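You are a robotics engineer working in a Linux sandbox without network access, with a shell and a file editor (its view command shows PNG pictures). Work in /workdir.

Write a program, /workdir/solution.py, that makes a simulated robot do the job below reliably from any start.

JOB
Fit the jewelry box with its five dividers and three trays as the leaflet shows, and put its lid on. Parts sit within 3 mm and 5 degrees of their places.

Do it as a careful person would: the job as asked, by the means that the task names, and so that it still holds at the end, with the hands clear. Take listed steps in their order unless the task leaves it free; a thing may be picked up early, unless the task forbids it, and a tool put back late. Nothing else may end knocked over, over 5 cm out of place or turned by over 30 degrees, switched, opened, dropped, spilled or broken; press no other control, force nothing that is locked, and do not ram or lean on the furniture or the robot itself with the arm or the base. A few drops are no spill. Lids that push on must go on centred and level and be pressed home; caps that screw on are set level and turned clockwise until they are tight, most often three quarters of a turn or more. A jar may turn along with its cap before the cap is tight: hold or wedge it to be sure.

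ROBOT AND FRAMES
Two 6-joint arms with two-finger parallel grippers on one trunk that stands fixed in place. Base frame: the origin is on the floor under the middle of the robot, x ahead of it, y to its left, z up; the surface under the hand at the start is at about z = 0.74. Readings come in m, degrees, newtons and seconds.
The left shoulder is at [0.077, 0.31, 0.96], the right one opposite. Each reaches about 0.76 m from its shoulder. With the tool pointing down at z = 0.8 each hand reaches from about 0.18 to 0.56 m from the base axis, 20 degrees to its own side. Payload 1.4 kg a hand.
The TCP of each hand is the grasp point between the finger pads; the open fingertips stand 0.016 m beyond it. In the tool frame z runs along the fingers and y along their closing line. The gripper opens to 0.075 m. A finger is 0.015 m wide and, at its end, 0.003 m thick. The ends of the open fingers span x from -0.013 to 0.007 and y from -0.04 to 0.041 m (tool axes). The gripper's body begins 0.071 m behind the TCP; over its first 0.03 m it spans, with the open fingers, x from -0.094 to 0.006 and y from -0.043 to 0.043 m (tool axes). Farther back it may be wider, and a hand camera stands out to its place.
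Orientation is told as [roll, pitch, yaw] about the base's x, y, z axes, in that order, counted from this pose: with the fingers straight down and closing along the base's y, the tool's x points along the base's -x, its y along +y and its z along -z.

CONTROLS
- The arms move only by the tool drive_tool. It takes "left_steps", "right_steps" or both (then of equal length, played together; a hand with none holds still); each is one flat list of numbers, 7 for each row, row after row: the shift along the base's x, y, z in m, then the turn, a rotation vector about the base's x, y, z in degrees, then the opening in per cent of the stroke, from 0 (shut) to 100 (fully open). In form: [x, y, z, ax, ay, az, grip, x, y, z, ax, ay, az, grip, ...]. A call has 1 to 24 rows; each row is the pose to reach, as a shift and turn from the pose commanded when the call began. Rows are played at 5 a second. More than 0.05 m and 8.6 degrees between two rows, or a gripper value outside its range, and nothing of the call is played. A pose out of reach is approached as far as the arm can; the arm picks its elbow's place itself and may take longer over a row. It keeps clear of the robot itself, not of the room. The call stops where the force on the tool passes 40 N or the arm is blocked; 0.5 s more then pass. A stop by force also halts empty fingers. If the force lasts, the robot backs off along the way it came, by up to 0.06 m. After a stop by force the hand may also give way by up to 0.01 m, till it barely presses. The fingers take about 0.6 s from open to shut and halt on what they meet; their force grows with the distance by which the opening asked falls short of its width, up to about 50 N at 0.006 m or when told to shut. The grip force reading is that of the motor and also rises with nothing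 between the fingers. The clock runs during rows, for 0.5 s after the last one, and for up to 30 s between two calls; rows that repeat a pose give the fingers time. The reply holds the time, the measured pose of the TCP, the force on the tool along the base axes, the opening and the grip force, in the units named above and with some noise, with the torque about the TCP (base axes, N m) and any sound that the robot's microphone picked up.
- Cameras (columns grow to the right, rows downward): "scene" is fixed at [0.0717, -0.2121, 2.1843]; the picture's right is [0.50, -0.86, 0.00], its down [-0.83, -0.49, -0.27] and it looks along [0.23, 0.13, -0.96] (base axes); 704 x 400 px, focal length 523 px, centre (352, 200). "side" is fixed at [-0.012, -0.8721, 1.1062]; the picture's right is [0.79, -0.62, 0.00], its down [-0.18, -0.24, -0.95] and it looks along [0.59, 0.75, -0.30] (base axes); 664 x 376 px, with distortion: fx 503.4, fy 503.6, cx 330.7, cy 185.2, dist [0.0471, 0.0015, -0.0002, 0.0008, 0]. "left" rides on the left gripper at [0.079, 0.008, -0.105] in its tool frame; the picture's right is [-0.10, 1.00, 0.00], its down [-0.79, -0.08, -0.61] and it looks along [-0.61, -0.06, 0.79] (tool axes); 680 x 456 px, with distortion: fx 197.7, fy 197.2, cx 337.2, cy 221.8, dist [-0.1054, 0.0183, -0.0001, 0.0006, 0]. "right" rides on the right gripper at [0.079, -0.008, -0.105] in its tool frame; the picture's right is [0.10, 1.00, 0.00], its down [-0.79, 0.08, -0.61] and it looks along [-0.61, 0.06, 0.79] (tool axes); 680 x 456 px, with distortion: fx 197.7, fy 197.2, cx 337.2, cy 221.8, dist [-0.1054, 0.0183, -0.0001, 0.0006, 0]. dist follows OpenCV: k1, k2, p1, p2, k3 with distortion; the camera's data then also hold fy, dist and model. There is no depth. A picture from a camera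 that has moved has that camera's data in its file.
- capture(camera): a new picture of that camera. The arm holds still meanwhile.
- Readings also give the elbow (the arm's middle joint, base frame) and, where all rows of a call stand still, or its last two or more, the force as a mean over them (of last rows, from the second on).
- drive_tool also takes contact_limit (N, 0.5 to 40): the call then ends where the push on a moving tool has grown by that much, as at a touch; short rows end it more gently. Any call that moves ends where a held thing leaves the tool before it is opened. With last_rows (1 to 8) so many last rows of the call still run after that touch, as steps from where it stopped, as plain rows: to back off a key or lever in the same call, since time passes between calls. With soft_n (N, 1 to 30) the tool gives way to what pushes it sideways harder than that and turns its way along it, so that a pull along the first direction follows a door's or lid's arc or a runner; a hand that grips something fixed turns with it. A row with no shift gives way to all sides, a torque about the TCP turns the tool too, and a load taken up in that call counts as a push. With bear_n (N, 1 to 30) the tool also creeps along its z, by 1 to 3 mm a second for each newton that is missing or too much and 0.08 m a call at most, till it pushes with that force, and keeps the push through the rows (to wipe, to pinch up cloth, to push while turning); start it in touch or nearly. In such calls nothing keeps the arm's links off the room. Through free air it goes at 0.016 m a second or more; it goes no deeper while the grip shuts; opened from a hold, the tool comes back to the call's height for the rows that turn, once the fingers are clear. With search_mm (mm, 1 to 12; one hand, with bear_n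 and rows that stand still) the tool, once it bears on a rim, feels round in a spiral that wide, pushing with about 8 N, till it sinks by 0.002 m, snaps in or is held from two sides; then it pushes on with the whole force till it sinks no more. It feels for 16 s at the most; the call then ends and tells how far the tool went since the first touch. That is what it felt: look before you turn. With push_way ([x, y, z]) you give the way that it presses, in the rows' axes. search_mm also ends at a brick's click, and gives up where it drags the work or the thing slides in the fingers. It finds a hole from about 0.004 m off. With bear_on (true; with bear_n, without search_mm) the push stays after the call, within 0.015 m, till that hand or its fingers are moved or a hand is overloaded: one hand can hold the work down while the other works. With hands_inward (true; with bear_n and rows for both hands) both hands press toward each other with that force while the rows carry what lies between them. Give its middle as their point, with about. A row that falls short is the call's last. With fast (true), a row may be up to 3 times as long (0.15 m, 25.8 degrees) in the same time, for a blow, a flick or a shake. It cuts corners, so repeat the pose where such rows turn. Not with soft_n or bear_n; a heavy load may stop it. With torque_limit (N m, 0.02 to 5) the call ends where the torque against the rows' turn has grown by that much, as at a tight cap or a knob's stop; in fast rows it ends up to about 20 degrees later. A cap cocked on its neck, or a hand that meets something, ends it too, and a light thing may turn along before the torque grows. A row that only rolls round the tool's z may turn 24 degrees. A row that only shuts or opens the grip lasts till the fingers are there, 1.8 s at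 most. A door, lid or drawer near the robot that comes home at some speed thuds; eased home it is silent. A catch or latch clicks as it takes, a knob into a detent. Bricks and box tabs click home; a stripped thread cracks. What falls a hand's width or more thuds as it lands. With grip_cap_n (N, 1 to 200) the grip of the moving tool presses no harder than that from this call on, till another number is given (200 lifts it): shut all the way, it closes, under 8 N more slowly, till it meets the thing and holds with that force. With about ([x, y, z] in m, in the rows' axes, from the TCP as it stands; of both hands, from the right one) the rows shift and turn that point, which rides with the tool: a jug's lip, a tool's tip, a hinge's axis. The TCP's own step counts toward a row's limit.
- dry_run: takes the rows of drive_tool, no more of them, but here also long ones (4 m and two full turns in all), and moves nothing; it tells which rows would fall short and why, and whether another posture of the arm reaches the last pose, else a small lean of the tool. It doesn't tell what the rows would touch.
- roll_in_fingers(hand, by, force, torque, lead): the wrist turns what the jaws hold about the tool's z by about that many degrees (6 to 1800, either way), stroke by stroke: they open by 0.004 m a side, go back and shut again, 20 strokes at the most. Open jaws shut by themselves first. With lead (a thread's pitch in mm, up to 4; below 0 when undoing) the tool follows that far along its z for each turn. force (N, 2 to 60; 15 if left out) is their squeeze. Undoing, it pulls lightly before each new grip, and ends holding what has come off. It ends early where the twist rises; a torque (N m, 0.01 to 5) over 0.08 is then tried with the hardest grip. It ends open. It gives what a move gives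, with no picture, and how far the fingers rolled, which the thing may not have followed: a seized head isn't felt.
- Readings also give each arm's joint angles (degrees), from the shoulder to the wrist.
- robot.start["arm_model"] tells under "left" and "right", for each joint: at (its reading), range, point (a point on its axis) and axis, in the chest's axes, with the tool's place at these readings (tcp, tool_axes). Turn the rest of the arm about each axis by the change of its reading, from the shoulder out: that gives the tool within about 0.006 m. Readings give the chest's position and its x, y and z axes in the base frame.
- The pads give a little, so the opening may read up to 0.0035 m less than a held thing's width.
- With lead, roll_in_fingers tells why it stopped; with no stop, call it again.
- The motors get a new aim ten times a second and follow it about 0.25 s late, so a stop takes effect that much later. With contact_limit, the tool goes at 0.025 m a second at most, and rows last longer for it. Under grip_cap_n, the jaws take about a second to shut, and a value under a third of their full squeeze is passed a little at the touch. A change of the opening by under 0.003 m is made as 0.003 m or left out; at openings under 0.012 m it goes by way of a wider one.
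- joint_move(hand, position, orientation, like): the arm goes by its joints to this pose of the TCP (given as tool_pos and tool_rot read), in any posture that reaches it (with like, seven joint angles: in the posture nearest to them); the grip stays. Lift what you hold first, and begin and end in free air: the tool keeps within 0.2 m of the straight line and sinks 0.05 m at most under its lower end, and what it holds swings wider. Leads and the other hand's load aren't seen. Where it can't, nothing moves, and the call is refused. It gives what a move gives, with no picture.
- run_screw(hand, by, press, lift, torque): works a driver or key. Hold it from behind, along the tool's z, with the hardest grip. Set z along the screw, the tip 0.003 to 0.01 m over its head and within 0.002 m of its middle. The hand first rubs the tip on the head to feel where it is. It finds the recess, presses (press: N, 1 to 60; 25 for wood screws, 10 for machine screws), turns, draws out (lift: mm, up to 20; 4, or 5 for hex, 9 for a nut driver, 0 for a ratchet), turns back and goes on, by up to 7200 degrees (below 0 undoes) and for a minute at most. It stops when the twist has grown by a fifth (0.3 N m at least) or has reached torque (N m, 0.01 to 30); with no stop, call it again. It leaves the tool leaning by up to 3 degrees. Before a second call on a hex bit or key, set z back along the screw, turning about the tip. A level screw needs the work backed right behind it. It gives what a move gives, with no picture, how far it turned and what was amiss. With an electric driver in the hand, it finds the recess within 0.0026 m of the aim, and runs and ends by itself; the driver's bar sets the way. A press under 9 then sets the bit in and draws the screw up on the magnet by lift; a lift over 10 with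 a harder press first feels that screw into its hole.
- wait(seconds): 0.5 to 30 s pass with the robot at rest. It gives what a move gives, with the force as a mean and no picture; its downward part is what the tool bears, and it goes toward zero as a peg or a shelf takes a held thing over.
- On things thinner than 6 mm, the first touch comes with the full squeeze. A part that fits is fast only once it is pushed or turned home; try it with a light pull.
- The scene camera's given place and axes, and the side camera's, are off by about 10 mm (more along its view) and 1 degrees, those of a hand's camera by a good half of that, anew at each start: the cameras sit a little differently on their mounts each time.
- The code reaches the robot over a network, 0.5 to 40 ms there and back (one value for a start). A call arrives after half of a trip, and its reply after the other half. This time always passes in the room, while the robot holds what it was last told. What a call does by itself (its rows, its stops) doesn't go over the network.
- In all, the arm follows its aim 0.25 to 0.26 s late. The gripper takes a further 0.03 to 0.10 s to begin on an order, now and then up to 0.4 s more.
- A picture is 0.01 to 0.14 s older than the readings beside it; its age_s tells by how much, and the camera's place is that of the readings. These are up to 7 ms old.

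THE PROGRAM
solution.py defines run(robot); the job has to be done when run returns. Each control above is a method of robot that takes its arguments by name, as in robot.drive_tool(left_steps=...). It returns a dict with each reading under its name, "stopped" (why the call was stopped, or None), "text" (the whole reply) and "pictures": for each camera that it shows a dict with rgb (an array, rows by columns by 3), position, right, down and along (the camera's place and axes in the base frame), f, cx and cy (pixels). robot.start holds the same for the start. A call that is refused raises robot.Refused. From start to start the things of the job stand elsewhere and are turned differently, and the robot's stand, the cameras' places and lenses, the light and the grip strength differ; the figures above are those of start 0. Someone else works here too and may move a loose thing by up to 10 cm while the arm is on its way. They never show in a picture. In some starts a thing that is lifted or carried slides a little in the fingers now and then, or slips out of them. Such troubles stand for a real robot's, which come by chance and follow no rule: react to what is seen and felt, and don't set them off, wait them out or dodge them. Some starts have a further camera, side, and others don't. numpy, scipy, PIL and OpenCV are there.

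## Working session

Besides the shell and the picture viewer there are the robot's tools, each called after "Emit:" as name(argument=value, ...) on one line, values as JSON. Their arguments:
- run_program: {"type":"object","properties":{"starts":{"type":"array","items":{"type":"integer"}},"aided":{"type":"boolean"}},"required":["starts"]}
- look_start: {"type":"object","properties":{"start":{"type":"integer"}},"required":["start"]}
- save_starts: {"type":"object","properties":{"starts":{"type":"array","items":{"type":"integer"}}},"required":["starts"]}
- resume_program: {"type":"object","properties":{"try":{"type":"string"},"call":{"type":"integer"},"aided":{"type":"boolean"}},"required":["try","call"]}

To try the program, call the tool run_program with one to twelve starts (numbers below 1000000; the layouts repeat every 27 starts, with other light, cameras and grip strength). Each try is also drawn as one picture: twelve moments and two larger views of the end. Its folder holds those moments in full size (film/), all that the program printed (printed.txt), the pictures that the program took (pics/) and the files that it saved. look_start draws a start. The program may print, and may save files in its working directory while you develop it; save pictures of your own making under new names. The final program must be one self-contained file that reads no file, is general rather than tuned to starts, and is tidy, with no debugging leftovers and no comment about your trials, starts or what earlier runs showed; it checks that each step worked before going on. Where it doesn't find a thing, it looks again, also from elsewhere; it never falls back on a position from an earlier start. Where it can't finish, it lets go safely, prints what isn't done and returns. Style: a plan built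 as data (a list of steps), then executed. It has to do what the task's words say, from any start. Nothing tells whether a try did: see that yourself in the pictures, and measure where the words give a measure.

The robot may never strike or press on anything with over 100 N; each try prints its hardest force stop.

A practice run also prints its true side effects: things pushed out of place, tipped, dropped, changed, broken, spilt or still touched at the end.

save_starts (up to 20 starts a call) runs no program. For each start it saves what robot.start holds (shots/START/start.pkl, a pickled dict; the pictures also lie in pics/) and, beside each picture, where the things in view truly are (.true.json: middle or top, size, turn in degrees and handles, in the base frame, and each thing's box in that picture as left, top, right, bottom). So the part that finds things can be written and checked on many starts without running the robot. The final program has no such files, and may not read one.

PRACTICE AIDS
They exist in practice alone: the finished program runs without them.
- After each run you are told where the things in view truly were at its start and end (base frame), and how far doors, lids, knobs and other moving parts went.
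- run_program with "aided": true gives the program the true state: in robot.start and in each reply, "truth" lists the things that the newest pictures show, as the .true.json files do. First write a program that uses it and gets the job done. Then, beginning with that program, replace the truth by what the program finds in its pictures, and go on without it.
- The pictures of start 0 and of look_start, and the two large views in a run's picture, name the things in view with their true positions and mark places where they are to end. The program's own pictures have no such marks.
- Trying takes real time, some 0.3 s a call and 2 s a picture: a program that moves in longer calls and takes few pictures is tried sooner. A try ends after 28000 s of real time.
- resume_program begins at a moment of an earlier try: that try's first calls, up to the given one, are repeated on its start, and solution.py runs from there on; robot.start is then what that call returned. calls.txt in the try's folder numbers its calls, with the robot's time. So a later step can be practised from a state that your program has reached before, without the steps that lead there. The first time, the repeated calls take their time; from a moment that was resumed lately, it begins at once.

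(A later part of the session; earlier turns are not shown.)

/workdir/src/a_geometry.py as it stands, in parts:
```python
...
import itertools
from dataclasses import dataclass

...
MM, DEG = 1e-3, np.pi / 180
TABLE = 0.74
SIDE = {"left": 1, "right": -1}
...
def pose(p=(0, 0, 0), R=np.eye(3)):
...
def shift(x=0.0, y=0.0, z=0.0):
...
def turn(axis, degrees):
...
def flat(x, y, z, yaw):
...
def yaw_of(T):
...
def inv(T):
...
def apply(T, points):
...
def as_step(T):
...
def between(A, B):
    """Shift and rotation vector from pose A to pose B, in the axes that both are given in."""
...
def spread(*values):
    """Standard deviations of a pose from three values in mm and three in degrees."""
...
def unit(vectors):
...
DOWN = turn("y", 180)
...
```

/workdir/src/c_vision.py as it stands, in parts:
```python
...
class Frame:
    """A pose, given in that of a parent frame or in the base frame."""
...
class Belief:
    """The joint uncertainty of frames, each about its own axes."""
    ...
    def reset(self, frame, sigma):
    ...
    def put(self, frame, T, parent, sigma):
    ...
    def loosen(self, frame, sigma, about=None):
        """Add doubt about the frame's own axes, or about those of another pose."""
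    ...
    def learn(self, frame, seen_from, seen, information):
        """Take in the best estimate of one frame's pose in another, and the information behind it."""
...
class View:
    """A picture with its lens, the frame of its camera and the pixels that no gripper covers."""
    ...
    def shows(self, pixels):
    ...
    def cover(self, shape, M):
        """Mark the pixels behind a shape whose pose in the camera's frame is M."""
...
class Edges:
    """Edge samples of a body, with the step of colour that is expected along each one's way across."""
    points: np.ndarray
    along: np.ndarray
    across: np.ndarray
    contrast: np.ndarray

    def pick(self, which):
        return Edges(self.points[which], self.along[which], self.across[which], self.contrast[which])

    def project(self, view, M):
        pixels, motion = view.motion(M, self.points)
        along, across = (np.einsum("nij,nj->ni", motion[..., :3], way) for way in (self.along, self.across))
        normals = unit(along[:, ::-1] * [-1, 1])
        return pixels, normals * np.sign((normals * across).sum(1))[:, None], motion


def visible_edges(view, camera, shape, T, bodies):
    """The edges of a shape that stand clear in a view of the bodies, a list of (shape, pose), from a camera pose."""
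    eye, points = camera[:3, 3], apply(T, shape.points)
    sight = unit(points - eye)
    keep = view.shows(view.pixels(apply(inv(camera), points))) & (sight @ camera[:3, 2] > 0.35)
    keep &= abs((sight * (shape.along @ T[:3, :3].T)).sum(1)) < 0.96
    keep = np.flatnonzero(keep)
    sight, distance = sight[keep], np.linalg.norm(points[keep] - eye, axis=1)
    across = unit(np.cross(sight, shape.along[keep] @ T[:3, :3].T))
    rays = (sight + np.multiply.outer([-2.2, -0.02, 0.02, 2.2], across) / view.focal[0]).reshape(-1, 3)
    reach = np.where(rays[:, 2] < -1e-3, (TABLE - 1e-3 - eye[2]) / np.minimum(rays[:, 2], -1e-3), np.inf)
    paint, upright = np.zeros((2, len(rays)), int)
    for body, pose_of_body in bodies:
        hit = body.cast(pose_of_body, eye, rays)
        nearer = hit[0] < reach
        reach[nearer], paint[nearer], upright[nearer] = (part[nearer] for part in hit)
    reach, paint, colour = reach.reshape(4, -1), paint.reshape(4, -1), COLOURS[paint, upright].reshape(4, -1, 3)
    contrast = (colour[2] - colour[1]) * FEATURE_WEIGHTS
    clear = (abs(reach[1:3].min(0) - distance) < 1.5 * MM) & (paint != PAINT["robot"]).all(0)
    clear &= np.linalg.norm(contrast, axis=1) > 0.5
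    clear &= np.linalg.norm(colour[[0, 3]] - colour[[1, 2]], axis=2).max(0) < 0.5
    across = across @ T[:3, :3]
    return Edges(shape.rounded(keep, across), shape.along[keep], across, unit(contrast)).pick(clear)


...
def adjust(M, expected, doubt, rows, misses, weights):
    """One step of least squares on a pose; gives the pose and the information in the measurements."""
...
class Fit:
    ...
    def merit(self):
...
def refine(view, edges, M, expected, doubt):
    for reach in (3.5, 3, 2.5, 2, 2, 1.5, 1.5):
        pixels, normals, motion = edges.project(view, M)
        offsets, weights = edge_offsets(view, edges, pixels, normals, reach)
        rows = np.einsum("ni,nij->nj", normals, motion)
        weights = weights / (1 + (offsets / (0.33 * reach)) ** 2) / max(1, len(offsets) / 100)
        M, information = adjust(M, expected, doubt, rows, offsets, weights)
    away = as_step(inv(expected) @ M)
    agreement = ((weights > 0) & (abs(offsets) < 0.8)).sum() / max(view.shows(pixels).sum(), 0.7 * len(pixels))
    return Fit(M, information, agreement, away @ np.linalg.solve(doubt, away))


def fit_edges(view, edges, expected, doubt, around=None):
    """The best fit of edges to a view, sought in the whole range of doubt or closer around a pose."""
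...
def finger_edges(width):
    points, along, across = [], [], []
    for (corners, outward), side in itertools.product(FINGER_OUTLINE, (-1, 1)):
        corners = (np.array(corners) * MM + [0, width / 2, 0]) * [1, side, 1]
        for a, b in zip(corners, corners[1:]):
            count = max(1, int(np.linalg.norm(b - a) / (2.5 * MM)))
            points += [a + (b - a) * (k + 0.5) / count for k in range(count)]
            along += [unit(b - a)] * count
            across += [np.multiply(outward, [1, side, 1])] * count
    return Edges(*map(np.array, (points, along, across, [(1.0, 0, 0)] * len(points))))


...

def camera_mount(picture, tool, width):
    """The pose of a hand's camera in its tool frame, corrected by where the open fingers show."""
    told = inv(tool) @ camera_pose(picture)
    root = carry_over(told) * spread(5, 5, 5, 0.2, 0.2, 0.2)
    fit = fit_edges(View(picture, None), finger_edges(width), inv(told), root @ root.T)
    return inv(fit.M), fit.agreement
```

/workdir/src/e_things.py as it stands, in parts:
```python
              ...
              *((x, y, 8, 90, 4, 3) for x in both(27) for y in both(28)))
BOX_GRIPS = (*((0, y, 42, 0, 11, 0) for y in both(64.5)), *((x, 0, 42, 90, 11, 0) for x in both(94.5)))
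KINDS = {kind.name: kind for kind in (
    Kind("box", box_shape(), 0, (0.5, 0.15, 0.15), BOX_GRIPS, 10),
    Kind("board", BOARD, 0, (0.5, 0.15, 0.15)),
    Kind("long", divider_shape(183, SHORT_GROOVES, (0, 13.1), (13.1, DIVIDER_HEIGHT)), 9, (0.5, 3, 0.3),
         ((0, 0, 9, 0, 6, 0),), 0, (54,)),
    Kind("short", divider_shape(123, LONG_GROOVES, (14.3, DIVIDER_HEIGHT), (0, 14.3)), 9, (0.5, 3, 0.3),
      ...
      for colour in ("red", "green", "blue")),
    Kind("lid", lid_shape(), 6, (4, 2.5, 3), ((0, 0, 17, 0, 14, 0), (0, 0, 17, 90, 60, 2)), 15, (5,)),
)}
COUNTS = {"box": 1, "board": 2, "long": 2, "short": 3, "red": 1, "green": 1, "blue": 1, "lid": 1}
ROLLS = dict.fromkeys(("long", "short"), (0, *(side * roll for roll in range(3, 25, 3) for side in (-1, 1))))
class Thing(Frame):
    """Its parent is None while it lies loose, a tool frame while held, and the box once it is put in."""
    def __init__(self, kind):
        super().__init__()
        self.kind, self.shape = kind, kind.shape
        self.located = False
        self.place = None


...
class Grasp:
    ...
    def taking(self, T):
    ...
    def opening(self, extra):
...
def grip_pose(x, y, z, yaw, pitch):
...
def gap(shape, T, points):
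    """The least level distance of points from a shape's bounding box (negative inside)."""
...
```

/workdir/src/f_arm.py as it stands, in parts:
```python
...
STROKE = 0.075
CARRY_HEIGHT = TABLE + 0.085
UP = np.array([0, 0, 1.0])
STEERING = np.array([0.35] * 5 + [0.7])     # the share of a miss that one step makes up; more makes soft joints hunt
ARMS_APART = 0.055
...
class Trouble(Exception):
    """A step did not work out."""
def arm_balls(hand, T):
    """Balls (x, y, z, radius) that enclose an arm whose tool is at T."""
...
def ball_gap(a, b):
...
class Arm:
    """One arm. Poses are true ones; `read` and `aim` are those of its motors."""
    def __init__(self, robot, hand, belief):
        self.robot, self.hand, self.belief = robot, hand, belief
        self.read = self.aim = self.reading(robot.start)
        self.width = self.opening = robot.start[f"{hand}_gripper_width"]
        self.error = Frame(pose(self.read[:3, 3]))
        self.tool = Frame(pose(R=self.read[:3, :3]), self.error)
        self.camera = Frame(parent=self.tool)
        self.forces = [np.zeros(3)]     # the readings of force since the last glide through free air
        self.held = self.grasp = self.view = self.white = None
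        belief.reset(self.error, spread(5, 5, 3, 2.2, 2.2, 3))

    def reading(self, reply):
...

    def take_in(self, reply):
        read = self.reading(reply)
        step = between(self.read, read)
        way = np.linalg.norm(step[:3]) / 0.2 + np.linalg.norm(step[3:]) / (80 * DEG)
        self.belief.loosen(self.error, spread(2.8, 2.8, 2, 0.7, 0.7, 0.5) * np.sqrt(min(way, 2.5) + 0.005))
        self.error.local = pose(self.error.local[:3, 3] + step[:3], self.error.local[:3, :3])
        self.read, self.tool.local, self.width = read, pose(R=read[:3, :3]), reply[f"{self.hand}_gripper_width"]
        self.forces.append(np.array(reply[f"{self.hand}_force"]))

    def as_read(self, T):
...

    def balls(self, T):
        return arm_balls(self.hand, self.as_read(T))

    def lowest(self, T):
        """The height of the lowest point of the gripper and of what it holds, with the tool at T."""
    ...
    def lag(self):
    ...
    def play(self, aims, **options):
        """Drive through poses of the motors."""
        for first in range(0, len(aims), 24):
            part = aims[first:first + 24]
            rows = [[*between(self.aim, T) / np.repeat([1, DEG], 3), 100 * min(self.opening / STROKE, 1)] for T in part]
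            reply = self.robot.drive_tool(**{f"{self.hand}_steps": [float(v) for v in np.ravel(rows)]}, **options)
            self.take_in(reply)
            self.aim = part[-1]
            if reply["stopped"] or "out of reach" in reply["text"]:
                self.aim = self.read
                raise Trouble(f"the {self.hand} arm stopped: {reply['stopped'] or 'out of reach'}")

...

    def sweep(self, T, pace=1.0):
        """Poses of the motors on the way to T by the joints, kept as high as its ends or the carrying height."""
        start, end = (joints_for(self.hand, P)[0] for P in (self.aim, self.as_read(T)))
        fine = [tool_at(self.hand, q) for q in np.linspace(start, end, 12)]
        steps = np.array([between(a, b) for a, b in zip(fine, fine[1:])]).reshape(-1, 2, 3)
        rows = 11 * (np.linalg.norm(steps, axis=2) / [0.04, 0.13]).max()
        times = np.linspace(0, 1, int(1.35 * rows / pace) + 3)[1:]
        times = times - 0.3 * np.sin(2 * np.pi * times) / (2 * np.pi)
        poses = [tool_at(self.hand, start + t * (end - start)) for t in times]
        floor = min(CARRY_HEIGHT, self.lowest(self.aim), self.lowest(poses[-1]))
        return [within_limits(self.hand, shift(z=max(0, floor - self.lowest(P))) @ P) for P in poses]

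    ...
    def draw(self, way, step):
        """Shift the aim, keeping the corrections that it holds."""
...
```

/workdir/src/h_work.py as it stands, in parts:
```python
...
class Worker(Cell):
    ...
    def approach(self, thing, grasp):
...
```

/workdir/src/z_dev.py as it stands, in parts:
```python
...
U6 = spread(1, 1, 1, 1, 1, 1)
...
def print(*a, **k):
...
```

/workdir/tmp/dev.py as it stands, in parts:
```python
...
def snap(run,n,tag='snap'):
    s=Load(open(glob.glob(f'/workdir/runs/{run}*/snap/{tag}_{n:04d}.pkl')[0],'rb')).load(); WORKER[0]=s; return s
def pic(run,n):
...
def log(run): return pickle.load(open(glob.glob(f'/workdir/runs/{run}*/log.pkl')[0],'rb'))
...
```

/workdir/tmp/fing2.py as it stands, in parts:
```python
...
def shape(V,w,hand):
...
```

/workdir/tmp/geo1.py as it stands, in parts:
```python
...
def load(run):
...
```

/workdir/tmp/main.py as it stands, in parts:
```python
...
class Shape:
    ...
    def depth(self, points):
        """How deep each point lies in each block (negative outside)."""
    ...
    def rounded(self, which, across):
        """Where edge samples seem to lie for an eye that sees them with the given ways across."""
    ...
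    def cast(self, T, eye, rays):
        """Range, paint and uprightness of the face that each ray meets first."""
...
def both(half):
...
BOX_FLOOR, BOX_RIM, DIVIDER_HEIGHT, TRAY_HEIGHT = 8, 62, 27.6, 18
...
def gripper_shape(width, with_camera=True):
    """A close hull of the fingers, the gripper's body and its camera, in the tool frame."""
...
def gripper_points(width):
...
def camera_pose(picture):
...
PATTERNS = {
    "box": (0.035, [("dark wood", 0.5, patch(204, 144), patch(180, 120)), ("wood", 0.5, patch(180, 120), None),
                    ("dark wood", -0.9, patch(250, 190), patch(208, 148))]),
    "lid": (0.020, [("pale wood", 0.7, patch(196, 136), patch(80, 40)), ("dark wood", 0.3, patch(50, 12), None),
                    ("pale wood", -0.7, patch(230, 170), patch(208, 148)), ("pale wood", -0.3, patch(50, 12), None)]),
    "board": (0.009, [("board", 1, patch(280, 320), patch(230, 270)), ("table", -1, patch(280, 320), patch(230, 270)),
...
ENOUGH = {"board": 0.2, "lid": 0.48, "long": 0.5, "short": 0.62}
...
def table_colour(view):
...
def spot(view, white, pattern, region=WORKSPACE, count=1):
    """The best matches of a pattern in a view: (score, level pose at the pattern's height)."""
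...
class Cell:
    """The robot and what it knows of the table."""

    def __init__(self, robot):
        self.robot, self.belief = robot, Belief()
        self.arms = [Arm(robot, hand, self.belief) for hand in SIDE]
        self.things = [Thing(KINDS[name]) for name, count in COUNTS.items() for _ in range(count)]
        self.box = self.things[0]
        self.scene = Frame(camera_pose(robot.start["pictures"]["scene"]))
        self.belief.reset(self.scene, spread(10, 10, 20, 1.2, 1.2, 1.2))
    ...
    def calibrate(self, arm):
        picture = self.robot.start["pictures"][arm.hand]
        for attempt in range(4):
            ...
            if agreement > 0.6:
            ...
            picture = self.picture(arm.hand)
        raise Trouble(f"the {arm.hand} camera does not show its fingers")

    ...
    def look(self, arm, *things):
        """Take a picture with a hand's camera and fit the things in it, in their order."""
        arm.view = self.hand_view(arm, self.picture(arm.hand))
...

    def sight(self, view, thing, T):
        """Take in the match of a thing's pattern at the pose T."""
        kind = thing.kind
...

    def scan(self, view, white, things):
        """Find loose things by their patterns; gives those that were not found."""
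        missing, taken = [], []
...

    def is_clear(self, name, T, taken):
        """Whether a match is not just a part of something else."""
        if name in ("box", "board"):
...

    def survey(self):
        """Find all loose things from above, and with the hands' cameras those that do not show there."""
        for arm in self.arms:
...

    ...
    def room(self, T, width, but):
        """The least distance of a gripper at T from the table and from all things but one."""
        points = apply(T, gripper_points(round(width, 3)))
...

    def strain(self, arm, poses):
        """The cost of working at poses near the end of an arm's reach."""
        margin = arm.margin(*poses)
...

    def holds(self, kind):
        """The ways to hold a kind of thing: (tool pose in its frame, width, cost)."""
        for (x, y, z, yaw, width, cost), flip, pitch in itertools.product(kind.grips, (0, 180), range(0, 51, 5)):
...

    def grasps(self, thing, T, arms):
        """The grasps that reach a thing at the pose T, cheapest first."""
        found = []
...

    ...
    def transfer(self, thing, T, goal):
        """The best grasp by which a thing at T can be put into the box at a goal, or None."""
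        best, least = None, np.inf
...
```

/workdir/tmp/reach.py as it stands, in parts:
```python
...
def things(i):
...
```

View /workdir/tmp/a.png

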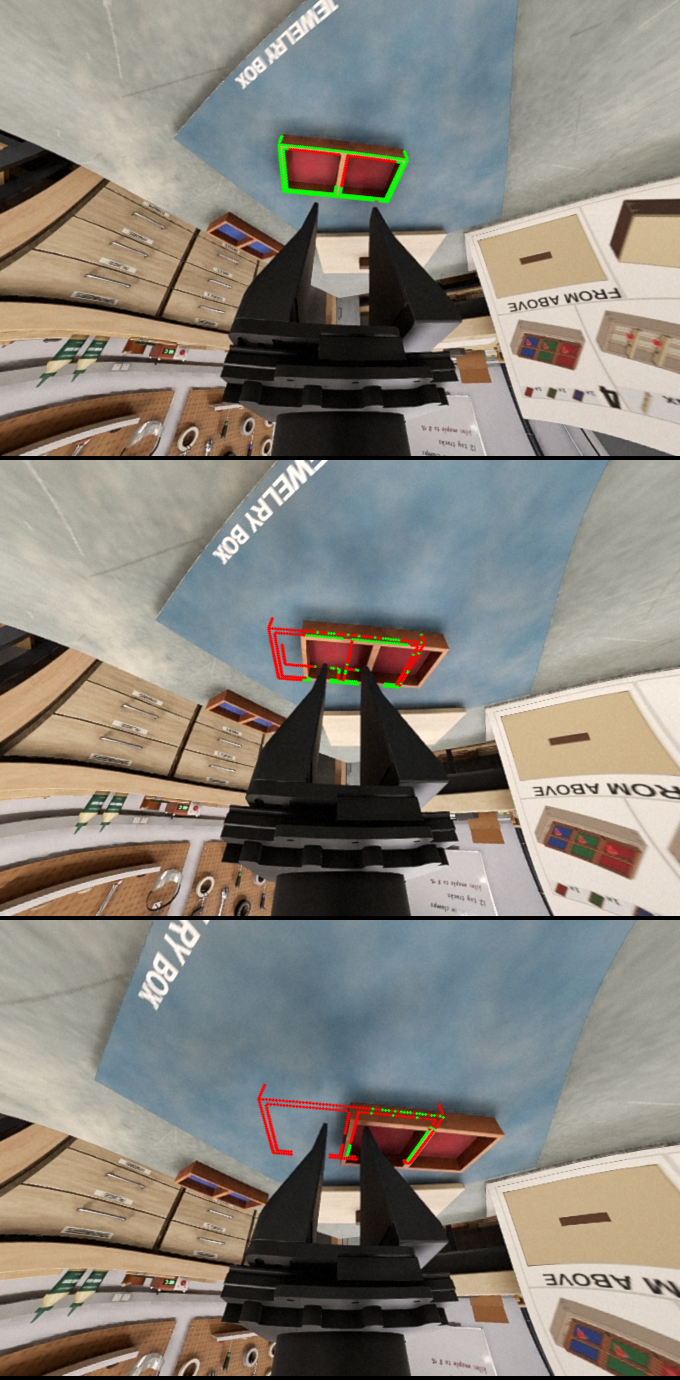

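```bash
cd /workdir; cat > tmp/t_moves.py <<'E'
import pickle,glob,sys,numpy as np
for d in sorted(sum((glob.glob(f'runs/{a}*') for a in sys.argv[1:]),[])):
    try: L=pickle.load(open(d+'/log.pkl','rb'))
    except: continue
    prev={};ev=[];st={}
    for i,(n,k,r) in enumerate(L):
        for h in('left','right'):
            if h+'_tool_pos' in r: st[h]=(np.array(r[h+'_tool_pos']),r[h+'_gripper_width'],r[h+'_grasp_force'])
        tr=r.get('truth') or []
        tr=tr['things'] if isinstance(tr,dict) else tr
        cur={}
        for x in tr: cur.setdefault(x['name'],[]).append(np.array(x['centre']))
        for nm,ps in cur.items():
            if nm in prev and len(prev[nm])==len(ps):
                for p,q in zip(ps,prev[nm]):
                    dd=np.linalg.norm(p-q)
                    if dd>0.004 and abs(p[2]-q[2])<0.003 and p[2]<0.775 and not any(np.linalg.norm(s[0]-p)<0.13 and s[2]>8 for s in st.values()): ev.append((i+1,nm[:8],int(dd*1000)))
        prev=cur
    print(d,ev)
E
python tmp/t_moves.py 01[3-8]
```

```text
runs/014_start0 []
runs/015_start0 []
runs/016_start0 []
runs/016_start11 [(111, 'short di', 9), (111, 'short di', 9)]
runs/016_start5 []
runs/017_start0 []
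runs/017_start1 []
runs/017_start17 []
runs/017_start2 []
runs/017_start22 []
runs/017_start7 [(119, 'short di', 4), (119, 'short di', 4)]
runs/018_start1 []
runs/018_start13 []
runs/018_start17 [(640, 'red-line', 47), (641, 'red-line', 6), (642, 'red-line', 27)]
runs/018_start2 []
runs/018_start22 []
runs/018_start25 [(148, 'short di', 6), (148, 'short di', 6), (149, 'short di', 4)]
runs/018_start7 [(119, 'short di', 5)]
runs/018_start9 []
```

```bash
cd /workdir; cat > tmp/t_a.py <<'E'
exec(open('tmp/dev.py').read())
def show(run,name,hand,lo,hi):
    L=log(run); print(run)
    for i in range(lo-1,hi):
        n,k,r=L[i]
        tr=r.get('truth') or []
        tr=tr['things'] if isinstance(tr,dict) else tr
        x=[x for x in tr if x['name'].startswith(name)]
        if n!='drive_tool': continue
        p=np.array(r[hand+'_tool_pos'])*1000
        print(i+1,len(k.get(hand+'_steps',[]))//7,r['time_s'],p,r[hand+'_gripper_width'],r[hand+'_grasp_force'],r[hand+'_force'],(np.array(x[0]['centre'])*1000-p,x[0]['yaw'],x[0]['tilt']) if x else None)
show('018_start25','jewelry box lid','right',667,672)
show('018_start25','jewelry box lid','right',690,722)
show('018_start7','jewelry box lid','right',631,643)
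show('018_start9','jewelry box lid','right',651,660)
show('018_start1','green','left',688,696)
E
python tmp/t_a.py
```

```text
018_start25
667 1 633.0 [ 691.3 -265.8  783.3] 0.032 0.1 [-5.6, 0.3, -0.1] (array([  8.7,   1.8, -17.3]), 27.0, 0)
669 3 634.7 [ 691.4 -266.   783.3] 0.0138 50.2 [-0.5, -0.2, 2.8] (array([  8.6,   3. , -17.3]), 27.0, 0)
670 4 636.1 [ 679.  -268.6  788.6] 0.0138 49.9 [5.2, 1.0, -3.1] (array([  7. ,   5.6, -20.6]), 27.0, 2)
671 5 638.0 [ 635.2 -294.6  846.5] 0.0 38.3 [0.3, -0.3, 0.5] (array([ 26.8,  21.6, -80.5]), 27.0, 0)
672 3 639.3 [ 636.6 -294.9  848.2] 0.012 0.1 [-2.2, 0.7, -1.1] (array([ 25.4,  21.9, -82.2]), 27.0, 0)
018_start25
690 3 664.5 [ 655.7 -275.2  784.7] 0.0138 50.3 [-1.4, 0.1, 2.0] (array([  6.3,   2.2, -18.7]), 27.0, 0)
691 4 665.9 [ 646.1 -276.5  791.5] 0.0138 50.5 [5.5, -0.4, -3.6] (array([  4.9,   3.5, -21.5]), 27.0, 2)
692 4 667.2 [ 611.9 -298.2  861.3] 0.0138 50.0 [3.9, -0.3, -2.6] (array([  5.1,   5.2, -20.3]), 27.0, 1)
694 24 672.9 [385.8  94.1 859. ] 0.0133 50.0 [2.0, 3.1, -3.4] (array([  1.2,   6.9, -29. ]), 74.0, 2)
695 3 674.0 [352.3 115.2 859. ] 0.0133 50.2 [1.5, 3.3, -2.7] (array([  1.7,   6.8, -30. ]), 77.0, 2)
697 0 676.8 [352.2 115.6 859.3] 0.0133 50.1 [2.2, 2.5, -2.8] (array([  1.8,   6.4, -29.3]), 77.0, 2)
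700 2 679.2 [361.3 114.1 864.9] 0.0133 50.1 [-1.0, -0.6, -3.3] (array([  0.7,   8.9, -27.9]), 77.0, 1)
701 1 680.0 [360.7 115.1 864. ] 0.0133 50.0 [-2.6, -2.9, -2.8] (array([  0.3,   8.9, -28. ]), 77.0, 1)
702 1 680.6 [360.4 115.7 862.7] 0.0133 49.6 [-2.4, -3.3, -2.9] (array([  0.6,   9.3, -28.7]), 77.0, 2)
703 1 681.4 [360.1 115.9 861.7] 0.0133 50.0 [-1.4, -1.7, -2.5] (array([ -0.1,   9.1, -27.7]), 77.0, 2)
704 1 682.1 [360.4 115.3 859.7] 0.0133 49.8 [-1.7, -1.4, -1.8] (array([ -0.4,   8.7, -27.7]), 77.0, 2)
705 1 682.8 [359.5 116.7 857.6] 0.0133 50.0 [0.8, 0.4, -2.3] (array([  0.5,   8.3, -28.6]), 77.0, 2)
708 1 684.4 [360.1 117.6 856.2] 0.0133 49.6 [1.0, 0.4, -2.1] (array([  0.9,   8.4, -28.2]), 77.0, 2)
709 1 685.1 [359.7 117.9 854.2] 0.0133 49.9 [-2.1, -2.3, -2.5] (array([  1.3,   8.1, -28.2]), 77.0, 2)
712 1 686.7 [364.6 122.6 869.9] 0.0133 50.1 [0.7, 0.4, -3.6] (array([  0.4,   9.4, -29.9]), 77.0, 2)
713 0 689.0 [362.9 120.5 870.2] 0.0133 49.6 [1.0, 1.0, -4.9] (array([  1.1,   8.5, -30.2]), 77.0, 2)
714 24 694.3 [ 362.2 -428.5  959. ] 0.0133 49.9 [1.2, -0.6, -3.8] (array([ -1.2,  -0.5, -27. ]), 2.0, 18)
715 9 696.6 [ 243.6 -493.4  976.7] 0.0133 49.3 [0.9, -1.4, -1.9] (array([ -3.6,   0.4, -26.7]), -19.0, 24)
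717 24 704.2 [ 455.1 -251.   931.6] 0.0133 49.7 [-2.8, 0.1, -3.3] (array([  1.9,   2. , -25.6]), 32.0, 12)
718 22 709.1 [360.3 112.4 873. ] 0.0131 50.3 [-1.9, -3.2, -2.7] (array([  1.7,   7.6, -32. ]), 77.0, 2)
720 0 711.8 [360.4 113.3 873.1] 0.0131 49.9 [-1.6, -1.5, -2.8] (array([  1.6,   7.7, -32.1]), 77.0, 2)
018_start7
632 3 583.9 [ 709.4 -273.4  791.3] 0.06 54.0 [-5.6, 0.5, 2.2] (array([ 10.6,   5.4, -25.3]), 130.0, 0)
633 4 585.2 [ 696.2 -275.9  796.1] 0.0598 53.8 [5.2, -0.5, -3.5] (array([  9.8,   7.9, -29.1]), 130.0, 2)
634 5 586.8 [ 637.2 -320.3  861.7] 0.0597 53.8 [3.6, 0.1, -1.9] (array([ 12.8,   8.3, -27.7]), 127.0, 3)
636 1 588.1 [ 637.  -320.2  863.4] 0.0596 53.1 [3.6, -0.4, -2.4] (array([ 13. ,   8.2, -28.4]), 128.0, 3)
637 24 593.4 [415.1  40.6 865.6] 0.0594 51.7 [1.6, 0.6, 0.9] (array([ 18.9, -18.6, -36.6]), 94.0, 7)
638 6 595.2 [356.1  72.4 866.4] 0.0594 51.3 [3.6, 1.9, -3.2] (array([ 24.9, -20.4, -36.4]), 91.0, 9)
642 4 598.7 [348.8  80.2 868.7] 0.0594 51.7 [0.8, 1.2, -3.2] (array([ 19.2, -16.2, -38.7]), 93.0, 1)
643 1 599.4 [348.2  79.5 865.8] 0.0594 51.8 [1.9, 2.3, -2.5] (array([ 18.8, -16.5, -38.8]), 93.0, 1)
018_start9
651 3 620.4 [ 643.9 -356.3  785. ] 0.0136 57.1 [4.1, -1.1, 3.3] (array([  6.1,   1.3, -19. ]), 165.0, 0)
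652 4 621.7 [ 636.1 -354.9  795.3] 0.0136 56.9 [-0.7, 0.3, -2.9] (array([  4.9,   0.9, -20.3]), 165.0, 2)
653 4 623.0 [ 606.7 -348.2  857.5] 0.0136 56.9 [3.1, 0.1, -2.1] (array([  5.3,  -0.8, -20.5]), 166.0, 1)
655 0 628.6 [ 605.4 -347.4  857.5] 0.0136 57.0 [2.2, -0.8, -3.6] (array([  5.6,  -0.6, -20.5]), 166.0, 2)
656 0 630.1 [ 605.3 -347.4  857.6] 0.0136 56.7 [2.2, -0.2, -2.8] (array([  5.7,  -0.6, -20.6]), 166.0, 2)
657 24 635.5 [439.2  -7.3 857.5] 0.0136 56.5 [3.9, 1.6, -3.3] (array([  2.8,   1.3, -20.5]), -107.0, 3)
658 2 636.4 [421.9   5.6 857. ] 0.0136 56.6 [3.3, 1.9, -3.0] (array([  3.1,   1.4, -21. ]), -101.0, 3)
660 0 640.1 [422.    5.7 857.2] 0.0136 56.8 [1.6, 0.7, -2.5] (array([  3. ,   1.3, -21.2]), -101.0, 3)
018_start1Traceback (most recent call last):
  File "/workdir/tmp/t_a.py", line 16, in <module>
    show('018_start1','green','left',688,696)
    ~~~~^^^^^^^^^^^^^^^^^^^^^^^^^^^^^^^^^^^^^
  File "/workdir/tmp/t_a.py", line 5, in show
    n,k,r=L[i]
          ~^^^
IndexError: list index out of range
```

```bash
cd /workdir; sed -i "s#/workdir/runs/{run}\*#/workdir/runs/{run}#g" tmp/dev.py; cat > tmp/t_a.py <<'E'
exec(open('tmp/dev.py').read())
for run in ['018_start1','018_start13','018_start25','018_start9']:
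    L=log(run); ref={}; dev={'left':[], 'right':[]}
    for i,(n,k,r) in enumerate(L):
        if n!='drive_tool': continue
        for h in('left','right'):
            T=pose(r[h+'_tool_pos'],Rotation.from_euler('xyz',r[h+'_tool_rot'],degrees=True).as_matrix())
            if h+'_steps' in k: ref[h]=T
            elif h in ref: dev[h].append(between(ref[h],T)/U6)
    for h in dev:
        d=np.array(dev[h]); print(run,h,len(d),np.percentile(np.linalg.norm(d[:,:3],axis=1),[50,90,99,100]),np.percentile(np.linalg.norm(d[:,3:],axis=1),[50,90,99,100]))
# picture pose vs last reading
import glob
for run in ['018_start13']:
    out=[]
    for f in sorted(glob.glob(f'runs/{run}/snap/snap_*'))[5::3]:
        n=int(f[-8:-4]); s=snap(run,n); p=pic(run,n)
        if p['name']=='scene': continue
        a=[a for a in s.arms if a.hand==p['name']][0]
        out.append((p['name'],as_step(inv(a.read)@camera_pose(p))/U6))
    for h in SIDE:
        d=np.array([v for k,v in out if k==h]); d-=np.median(d,0); print(h,np.percentile(np.linalg.norm(d[:,:3],axis=1),[50,75,90,100]),np.percentile(np.linalg.norm(d[:,3:],axis=1),[50,75,90,100]))
E
python tmp/t_a.py
```

```text
018_start1 left 154 [1.7 2.3 3.1 3.1] [0.4 0.7 0.8 0.8]
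018_start1 right 520 [1.5 2.8 3.  3. ] [0.3 0.6 0.6 0.6]
018_start13 left 190 [2.2 2.3 2.7 2.8] [0.5 1.2 1.3 1.3]
018_start13 right 326 [1.1 2.6 2.8 2.9] [0.5 0.9 1.  1. ]
018_start25 left 205 [1.9 2.7 2.8 3. ] [0.6 0.8 0.8 0.8]
018_start25 right 396 [1.4 3.  3.2 3.7] [0.3 0.7 0.9 0.9]
018_start9 left 180 [0.9 3.1 3.6 3.7] [0.5 0.8 0.8 0.8]
018_start9 right 368 [0.8 1.7 1.9 7.6] [0.6 0.8 0.8 1.3]
left [1.2 1.5 1.8 2.5] [0.2 0.4 0.7 1.3]
right [0.7 1.  1.8 2.4] [0.2 0.5 0.7 0.9]
```

```bash
cd /workdir; cp -r src tmp/src_018
python - <<'E'
def sub(p,a,b,n=1):
    s=open(p).read(); assert s.count(a)>=1,(p,a); open(p,'w').write(s.replace(a,b) if n==0 else s.replace(a,b,n))
# ---- vision: weights of edges
p='src/c_vision.py'
sub(p,'''    contrast: np.ndarray

    def pick(self, which):
        return Edges(self.points[which], self.along[which], self.across[which], self.contrast[which])
''','''    contrast: np.ndarray
    plainness: np.ndarray   # how surely each one shows; faint ones vanish in shadows

    def pick(self, which):
        return Edges(*(part[which] for part in vars(self).values()))
''')
sub(p,'''    return Edges(shape.rounded(keep, across), shape.along[keep], across, unit(contrast)).pick(clear)''',
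'''    plainness = np.minimum((contrast ** 2).sum(1) / 4, 1)
    return Edges(shape.rounded(keep, across), shape.along[keep], across, unit(contrast), plainness).pick(clear)''')
sub(p,'''    agreement = ((weights > 0) & (abs(offsets) < 0.8)).sum() / max(view.shows(pixels).sum(), 0.7 * len(pixels))
''','''    shown = max(edges.plainness @ view.shows(pixels), 0.7 * edges.plainness.sum())
    agreement = edges.plainness @ ((weights > 0) & (abs(offsets) < 0.8)) / shown
''')
sub(p,'''[(1.0, 0, 0)] * len(points))))''','''[(1.0, 0, 0)] * len(points))), np.ones(len(points)))''')
# ---- arm
p='src/f_arm.py'
sub(p,'''CARRY_HEIGHT = TABLE + 0.085
''','')
sub(p,'''        self.camera = Frame(parent=self.tool)
''','''        self.camera = Frame(parent=self.tool)
        self.told_mount = inv(self.read) @ camera_pose(robot.start["pictures"][hand])
''')
sub(p,'''    def take_in(self, reply):
        read = self.reading(reply)
        step''','''    def follow(self, read):
        """Take in a new reading of the pose; its error changes with the way that the arm has gone."""
        step''')
sub(p,'''        self.read, self.tool.local, self.width = read, pose(R=read[:3, :3]), reply[f"{self.hand}_gripper_width"]
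        self.forces.append(np.array(reply[f"{self.hand}_force"]))
''','''        self.read, self.tool.local = read, pose(R=read[:3, :3])
''')
sub(p,'''            self.take_in(reply)
            self.aim = part[-1]
''','''            self.follow(self.reading(reply))
            self.aim, self.width = part[-1], reply[f"{self.hand}_gripper_width"]
            self.forces.append(np.array(reply[f"{self.hand}_force"]))
''')
sub(p,'''    def sweep(self, T, pace=1.0):
        """Poses of the motors on the way to T by the joints, kept as high as its ends or the carrying height."""
''','''    def sweep(self, T, floor):
        """Poses of the motors on the way to T by the joints, kept as high as its ends or as a floor."""
''')
sub(p,'''int(1.35 * rows / pace) + 3)''','''int((1.9 if self.held else 1.35) * rows) + 3)''')
sub(p,'''floor = min(CARRY_HEIGHT, self''','''floor = min(floor, self''')
sub(p,'''    def balls(self, T):''','''    def outward(self, T):
        """The level way from the shoulder to a pose."""
        return unit((T[:3, 3] - [0.06, 0.3 * SIDE[self.hand], 0]) * [1, 1, 0])

    def balls(self, T):''')
p='src/e_things.py'
sub(p,'''        self.located = False
        self.place = None
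''','''        self.located = self.fallen = False
        self.place = None

    def top(self):
        return TABLE + 0.14 if self.fallen else apply(self.T, self.shape.points)[:, 2].max()
''')
sub(p,'''BOX_GRIPS = (*((0, y, 42, 0, 11, 0) for y in both(64.5)), *((x, 0, 42, 90, 11, 0) for x in both(94.5)))''',
'''BOX_GRIPS = tuple((x, y, z, 90 * (y == 0), 11, reluctance) for x, y in ((0, 64.5), (0, -64.5), (94.5, 0), (-94.5, 0))
                  for z, reluctance in ((42, 0), (56, 5)))''')
sub(p,'''((0, 0, 17, 0, 14, 0), (0, 0, 17, 90, 60, 2))''','''((0, 0, 16, 0, 14, 0), (0, 0, 16, 90, 60, 2))''')
E
cat > src/g_cell.py <<'E'
# ---------------------------------------------------------------- seeing and planning

FINGERTIPS = shift(z=10 * MM)
SLIDE = spread(2, 0.2, 2, 0.2, 2, 0.2)     # how a thing may slide between the pads, about the fingertips
HALF_TURNS = (np.eye(4), turn("z", 180))


def park_pose(hand):
    return flat(0.24, 0.5 * SIDE[hand], 0.97, 20 * SIDE[hand]) @ turn("y", -10) @ DOWN


def hover_height(kind):
    return (kind.ledges[0] + 25) * MM


class Cell:
    """The robot and what it knows of the table."""

    def __init__(self, robot):
        self.robot, self.belief = robot, Belief()
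        self.arms = [Arm(robot, hand, self.belief) for hand in SIDE]
        self.things = [Thing(KINDS[name]) for name, count in COUNTS.items() for _ in range(count)]
        self.box, self.box_site = self.things[0], None
        self.scene = Frame(camera_pose(robot.start["pictures"]["scene"]))
        self.belief.reset(self.scene, spread(10, 10, 20, 1.2, 1.2, 1.2))

    def other(self, arm):
        return self.arms[arm is self.arms[0]]

    def free_arms(self):
        return [arm for arm in self.arms if arm.held is None]

    def holder(self, thing):
        return next((arm for arm in self.arms if arm.held is thing), None)

    def of_kind(self, *names):
        return [thing for thing in self.things if thing.kind.name in names]

    def loose(self, *names):
        return [thing for thing in self.of_kind(*names or KINDS) if thing.located and thing.parent is None]

    def bodies(self, but=None):
        return [(thing.shape, thing.T) for thing in self.things if thing.located and thing is not but]

    # -- close looks

    def picture(self, camera):
        return self.robot.capture(camera=camera)["pictures"][camera]

    def calibrate(self, arm):
        picture = self.robot.start["pictures"][arm.hand]
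        for attempt in range(4):
            arm.camera.local, agreement = camera_mount(picture, arm.told_mount, arm.width)
            arm.view = self.hand_view(arm, picture)
            arm.white = table_colour(arm.view)
            if agreement > 0.6:
                return
            self.travel(arm, flat(0.28, 0.25 * SIDE[arm.hand], 0.88, -20 * attempt * SIDE[arm.hand]) @ DOWN)
            picture = self.picture(arm.hand)
        raise Trouble(f"the {arm.hand} camera does not show its fingers")

    def hand_view(self, arm, picture):
        view = View(picture, arm.camera)
        view.cover(gripper_shape(arm.width, with_camera=False), inv(arm.camera.local))
        return view

    def shoot(self, *arms):
        """Take pictures with hands' cameras; their poses tell where the arms have crept to."""
        for arm, picture in [(arm, self.picture(arm.hand)) for arm in arms]:
            arm.follow(camera_pose(picture) @ inv(arm.told_mount))
            arm.view = self.hand_view(arm, picture)

    def edges(self, arm, thing, M=None):
        """The edges of a thing that a hand's camera should see, at the believed pose or at M in its frame."""
        other = self.other(arm)
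        bodies = self.bodies() + [(gripper_shape(other.width), other.tool.T)]
        return visible_edges(arm.view, arm.camera.T if M is None else thing.T @ inv(M), thing.shape, thing.T, bodies)

    def search(self, arm, thing):
        """The best fit of a thing in a hand's view within the doubt of its pose; None if too little would show."""
        expected, doubt = inv(arm.camera.T) @ thing.T, self.belief.doubt(thing, arm.camera)
        fits = []
        for around in (False, True, False, True):
            M = fits[-1].M if around else expected
            edges = self.edges(arm, thing, M)
            if len(edges.points) < 24:
                break
            fits.append(fit_edges(arm.view, edges, expected, doubt, M if around else None))
            if fits[-1].agreement > 0.75 and (around or np.linalg.norm(fits[-1].M[:3, 3] - M[:3, 3]) < 4 * MM):
                break
        return max(fits[1::2] or fits, key=Fit.merit, default=None)

    def unsettle(self, thing):
        """Allow for a thing having slid in the fingers, dropped into the box or been pushed along the table."""
        if self.holder(thing):
            self.belief.loosen(thing, 4 * SLIDE, thing.parent.T @ FINGERTIPS)
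        else:
            self.belief.loosen(thing, spread(3, 3, 3, 2, 2, 2) if thing.parent else spread(8, 8, *thing.kind.slack, 6))

    def match(self, arm, thing):
        """Learn a thing's pose from a hand's view: True if it is there, False if not, None if too little would show."""
        fit = self.search(arm, thing)
        if fit is None:
            return None
        if fit.agreement < 0.75 or fit.surprise > 40:
            before = self.belief.P.copy()
            self.unsettle(thing)
            wider = self.search(arm, thing)
            if wider and wider.agreement > 0.65 and wider.merit() > fit.merit() + 0.12:
                fit = wider
            else:
                self.belief.P = before
        if fit.agreement < 0.58 or fit.surprise > 40:
            return False
        self.belief.learn(thing, arm.camera, fit.M, fit.information * min(fit.agreement / 0.85, 1) ** 4)
        return True

    def look(self, arm, *things):
        """Take a picture with a hand's camera and fit the things in it, in their order."""
        self.shoot(arm)
        return {thing: self.match(arm, thing) for thing in things}

    # -- finding things

    def sight(self, view, thing, T):
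        """Take in the match of a thing's pattern at the pose T."""
        kind = thing.kind
        height = T[2, 3] - TABLE - kind.stand * MM
        yaw = yaw_of(T) if not thing.located else yaw_of(thing.T) + (yaw_of(T) - yaw_of(thing.T) + 90) % 180 - 90
        seen = flat(*T[:2, 3], TABLE + kind.stand * MM, yaw if kind.name != "box" else yaw % 180 - 180)
        miss = between(thing.T, seen)
        if not thing.located or np.linalg.norm(miss[:2]) > 10 * MM or abs(miss[5]) > 6 * DEG:
            self.belief.put(thing, seen, None, spread(100, 100, *kind.slack, 30))
        else:
            self.belief.loosen(thing, spread(3, 3, 0, 0, 0, 2))
        thing.located = True
        ends = np.array([[-0.06, 0, height], [0.06, 0, height]])
        target = view.pixels(apply(inv(view.camera.T) @ seen, ends))
        M = expected = inv(view.camera.T) @ thing.T
        sigma = (6 if kind.name in ("box", "board") or thing.fallen else 2.5) * MM * view.focal[0] / M[2, 3]
        for _ in range(3):
            pixels, motion = view.motion(M, ends)
            M, information = adjust(M, expected, self.belief.doubt(thing, view.camera), motion.reshape(4, 6),
                                    (target - pixels).ravel(), np.full(4, sigma ** -2))
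        self.belief.learn(thing, view.camera, M, information)

    def scan(self, view, white, things):
        """Find loose things by their patterns; gives those that were not found."""
        missing, taken = [], []
        for name in COUNTS:
            wanted = [thing for thing in things if thing.kind.name == name]
            found = spot(view, white, PATTERNS[name], count=len(wanted) + 3) if wanted else []
            if name not in ("long", "short") and any(thing.fallen for thing in wanted):
                found = [T for score, T in found if score > 0.3]
            else:
                found = [T for score, T in found if score > ENOUGH.get(name, 0.55) and self.is_clear(name, T, taken)]
            found = found[:len(wanted)]
            taken += [(name, T) for T in found]
            while found:
                thing, k = min(itertools.product(wanted, range(len(found))), key=lambda pair: (
                    np.linalg.norm(pair[0].T[:2, 3] - found[pair[1]][:2, 3]) if pair[0].located else 1))
                self.sight(view, thing, found.pop(k))
                wanted.remove(thing)
            missing += wanted
        return missing

    def is_clear(self, name, T, taken):
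        """Whether a match is not just a part of something else."""
        if name in ("box", "board"):
            return True
        others = [(KINDS[other].shape, S) for other, S in taken if other == "long" and name == "short"]
        others += [(self.box.shape, self.box.T)] * self.box.located
        return all(gap(shape, S, T[None, :3, 3]) > 8 * MM for shape, S in others)

    def survey(self):
        """Find all loose things from above, and with the hands' cameras those that do not show there."""
        for arm in self.arms:
            self.park(arm)
        view = View(self.picture("scene"), self.scene)
        covered = [self.box] * any(thing.fallen for thing in self.of_kind("lid"))
        wanted = [thing for thing in self.things if thing.parent is None and thing not in covered]
        missing = self.scan(view, table_colour(view), wanted)
        for (x, y), arm in itertools.product(((0.36, 0.3), (0.36, 0.05), (0.3, 0.48)), self.free_arms()):
            if any(thing.kind.name != "board" for thing in missing):
                self.travel(arm, flat(x, y * SIDE[arm.hand], 0.98, 0) @ turn("y", -10) @ DOWN)
                self.look(arm, *(thing for thing in self.loose("box", "lid") if thing not in missing and not thing.fallen))
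                missing = self.scan(arm.view, arm.white, missing)
                self.park(arm)
        for thing in missing:
            thing.located = thing.located and thing.kind.name in ("box", "board")
        for thing in self.loose():
            if thing.fallen:
                self.examine(thing)

    def lies(self, thing):
        """Poses in which a fallen thing may rest on the table or on other things and show as it does from above."""
        eye = self.scene.T[:3, 3]
        for roll, pitch in itertools.product(range(-36, 37, 12), repeat=2):
            T = flat(*thing.T[:3, 3], yaw_of(thing.T)) @ turn("x", roll) @ turn("y", pitch)
            sights = apply(T, thing.shape.points) - eye
            reach = [(TABLE - eye[2]) / sights[:, 2]] + [shape.cast(S, eye, sights)[0] for shape, S in self.bodies(thing)]
            yield pose((np.min(reach) - 1) * (T[:3, 3] - eye)) @ T

    def examine(self, thing):
        """Find out from close by how a fallen thing lies."""
        lies = list(self.lies(thing))
        for arm in sorted(self.free_arms(), key=lambda arm: -SIDE[arm.hand] * thing.T[1, 3]):
            out = arm.outward(lies[0])
            above = flat(*lies[0][:2, 3] - 0.03 * out[:2], TABLE + 0.18, np.arctan2(out[1], out[0]) / DEG)
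            posts = (above @ turn("y", -pitch) @ DOWN @ shift(z=-back) for back in (0, 0.05) for pitch in range(0, 61, 10))
            post = next((P for P in posts if arm.margin(P) > 3), None)
            if post is None:
                continue
            self.travel(arm, post)
            thing.located = False
            self.look(arm, self.box)
            thing.located, fits = True, []
            for T in lies:
                self.belief.put(thing, T, None, spread(6, 6, 5, 4.5, 4.5, 4))
                fits.append(self.search(arm, thing))
            best = max(filter(None, fits), key=Fit.merit, default=None)
            if best and best.agreement > 0.62:
                self.belief.put(thing, arm.camera.T @ best.M, None, spread(4, 4, 4, 2, 2, 2))
                if self.match(arm, thing):
                    thing.fallen = False
                    return
        thing.located = False

    # -- ways through the air

    def clear_height(self):
        """How high hands and what they hold travel."""
        tops = [thing.top() for thing in self.things if (thing.located or thing.fallen) and not self.holder(thing)]
        return max(tops + [TABLE + BOX_RIM * MM]) + 0.023

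    def clearance(self, arm, aims):
        other = self.other(arm)
        balls = other.balls(other.tool.T)
        return min(ball_gap(arm_balls(arm.hand, P), balls) for P in aims)

    def travel(self, arm, T):
        """Go to T over everything; the other arm makes way."""
        if arm.margin(T) < -15:
            raise Trouble(f"the {arm.hand} arm does not reach so far")
        self.rise(arm)
        aims = arm.sweep(T, self.clear_height())
        if self.clearance(arm, aims) < ARMS_APART - 0.005:
            self.park(self.other(arm))
        arm.play(aims)

    def rise(self, arm, way=UP):
        """Raise the hand and what it holds to the clear height, drawing it in where the reach asks for that."""
        up = self.clear_height() - arm.lowest(arm.tool.T)
        if up > 8 * MM:
            lift = way / way[2] * up
            options = [lift - arm.outward(arm.tool.T) * back for back in np.arange(0, 0.12, 0.005)]
            lift = next((option for option in options if arm.margin(pose(option) @ arm.tool.T) > 2), lift)
            arm.draw(lift - UP * arm.lag()[2], 0.02)

    def park(self, arm):
        if np.linalg.norm(arm.tool.T[:3, 3] - park_pose(arm.hand)[:3, 3]) > 0.05:
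            self.rise(arm)
            arm.play(arm.sweep(park_pose(arm.hand), self.clear_height()))

    # -- grasps

    def room(self, T, width, but):
        """The least distance of a gripper at T from the table and from all things but one."""
        points = apply(T, gripper_points(round(width, 3)))
        gaps = [-shape.depth(apply(inv(S), points)).max() for shape, S in self.bodies(but)
                if np.linalg.norm(S[:2, 3] - T[:2, 3]) < 0.35]
        return min(gaps + [points[:, 2].min() - TABLE])

    def strain(self, arm, poses):
        """The cost of working at poses near the end of an arm's reach."""
        margin = arm.margin(*poses)
        return np.inf if margin < 2 else max(0, 9 - margin) ** 2 / 12

    def holds(self, kind):
        """The ways to hold a kind of thing: (tool pose in its frame, width, cost)."""
        for (x, y, z, yaw, width, cost), flip, pitch in itertools.product(kind.grips, (0, 180), range(0, 51, 5)):
            yield grip_pose(x, y, z, yaw + flip, pitch), width * MM, cost + ((pitch - kind.pitch) / 15) ** 2

    def grasps(self, thing, T):
        """The grasps that reach a thing at the pose T, cheapest first."""
        found = []
        for arm, (tool, width, cost) in itertools.product(self.free_arms(), self.holds(thing.kind)):
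            options = []
            for roll in ROLLS.get(thing.kind.name, (0, -4, 4, -8, 8)):
                grasp = Grasp(arm, tool, width, roll, cost + (roll / 6) ** 2)
                P = grasp.taking(T)
                grasp.cost += self.strain(arm, [P, P @ shift(z=-0.06)])
                options.append(grasp)
                if grasp.cost <= cost:
                    break
            found.append(min(options, key=lambda option: option.cost))
        return sorted((grasp for grasp in found if grasp.cost < np.inf), key=lambda grasp: grasp.cost)

    def can_take(self, thing, T, grasp):
        return all(self.room(grasp.taking(T) @ shift(z=-back), grasp.opening(16), thing) > 1.5 * MM for back in (0, 0.03))

    def putting(self, arm, P, rise):
        """The cost of coming down by `rise` to the tool pose P, with some reach to spare."""
        return self.strain(arm, [P, pose(rise * UP + 0.012 * arm.outward(P)) @ P])

    def transfer(self, thing, T, goal):
        """The best grasp by which a thing at T can be put into the box at a goal, or None."""
        best = None
        for grasp in self.grasps(thing, T):
            for P in (goal @ half @ grasp.tool for half in HALF_TURNS):
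                cost = grasp.cost + self.putting(grasp.arm, P, hover_height(thing.kind))
                if (cost < (best.cost if best else np.inf) and self.can_take(thing, T, grasp)
                        and self.room(P, grasp.opening(8), thing) > 0):
                    best = replace(grasp, cost=cost)
        return best

    def way_round(self, arm, place):
        """A place in the box, turned so that the arm can put what it holds there; None if it cannot."""
        thing, options = arm.held, []
        for turned in (place @ half for half in HALF_TURNS):
            P = self.box.T @ turned @ inv(thing.local)
            margin = arm.margin(P, shift(z=hover_height(thing.kind)) @ P)
            if margin > 0 and self.room(P, arm.grasp.opening(8), thing) > -3 * MM:
                options.append((margin, turned))
        return max(options, key=lambda option: option[0], default=(0, None))[1]


E
python - <<'E'
def sub(p,a,b,n=1):
    s=open(p).read(); assert s.count(a)>=1,(p,a); open(p,'w').write(s.replace(a,b) if n==0 else s.replace(a,b,n))
sub('/workdir/src/a_geometry.py','from dataclasses import dataclass','from dataclasses import dataclass, replace')
p='/workdir/src/c_vision.py'
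sub(p,'''def camera_mount(picture, tool, width):
    """The pose of a hand's camera in its tool frame, corrected by where the open fingers show."""
    told = inv(tool) @ camera_pose(picture)
''','''def camera_mount(picture, told, width):
    """The told pose of a hand's camera in its tool frame, corrected by where the open fingers show."""
''')
E
```

```text
(no output)
```

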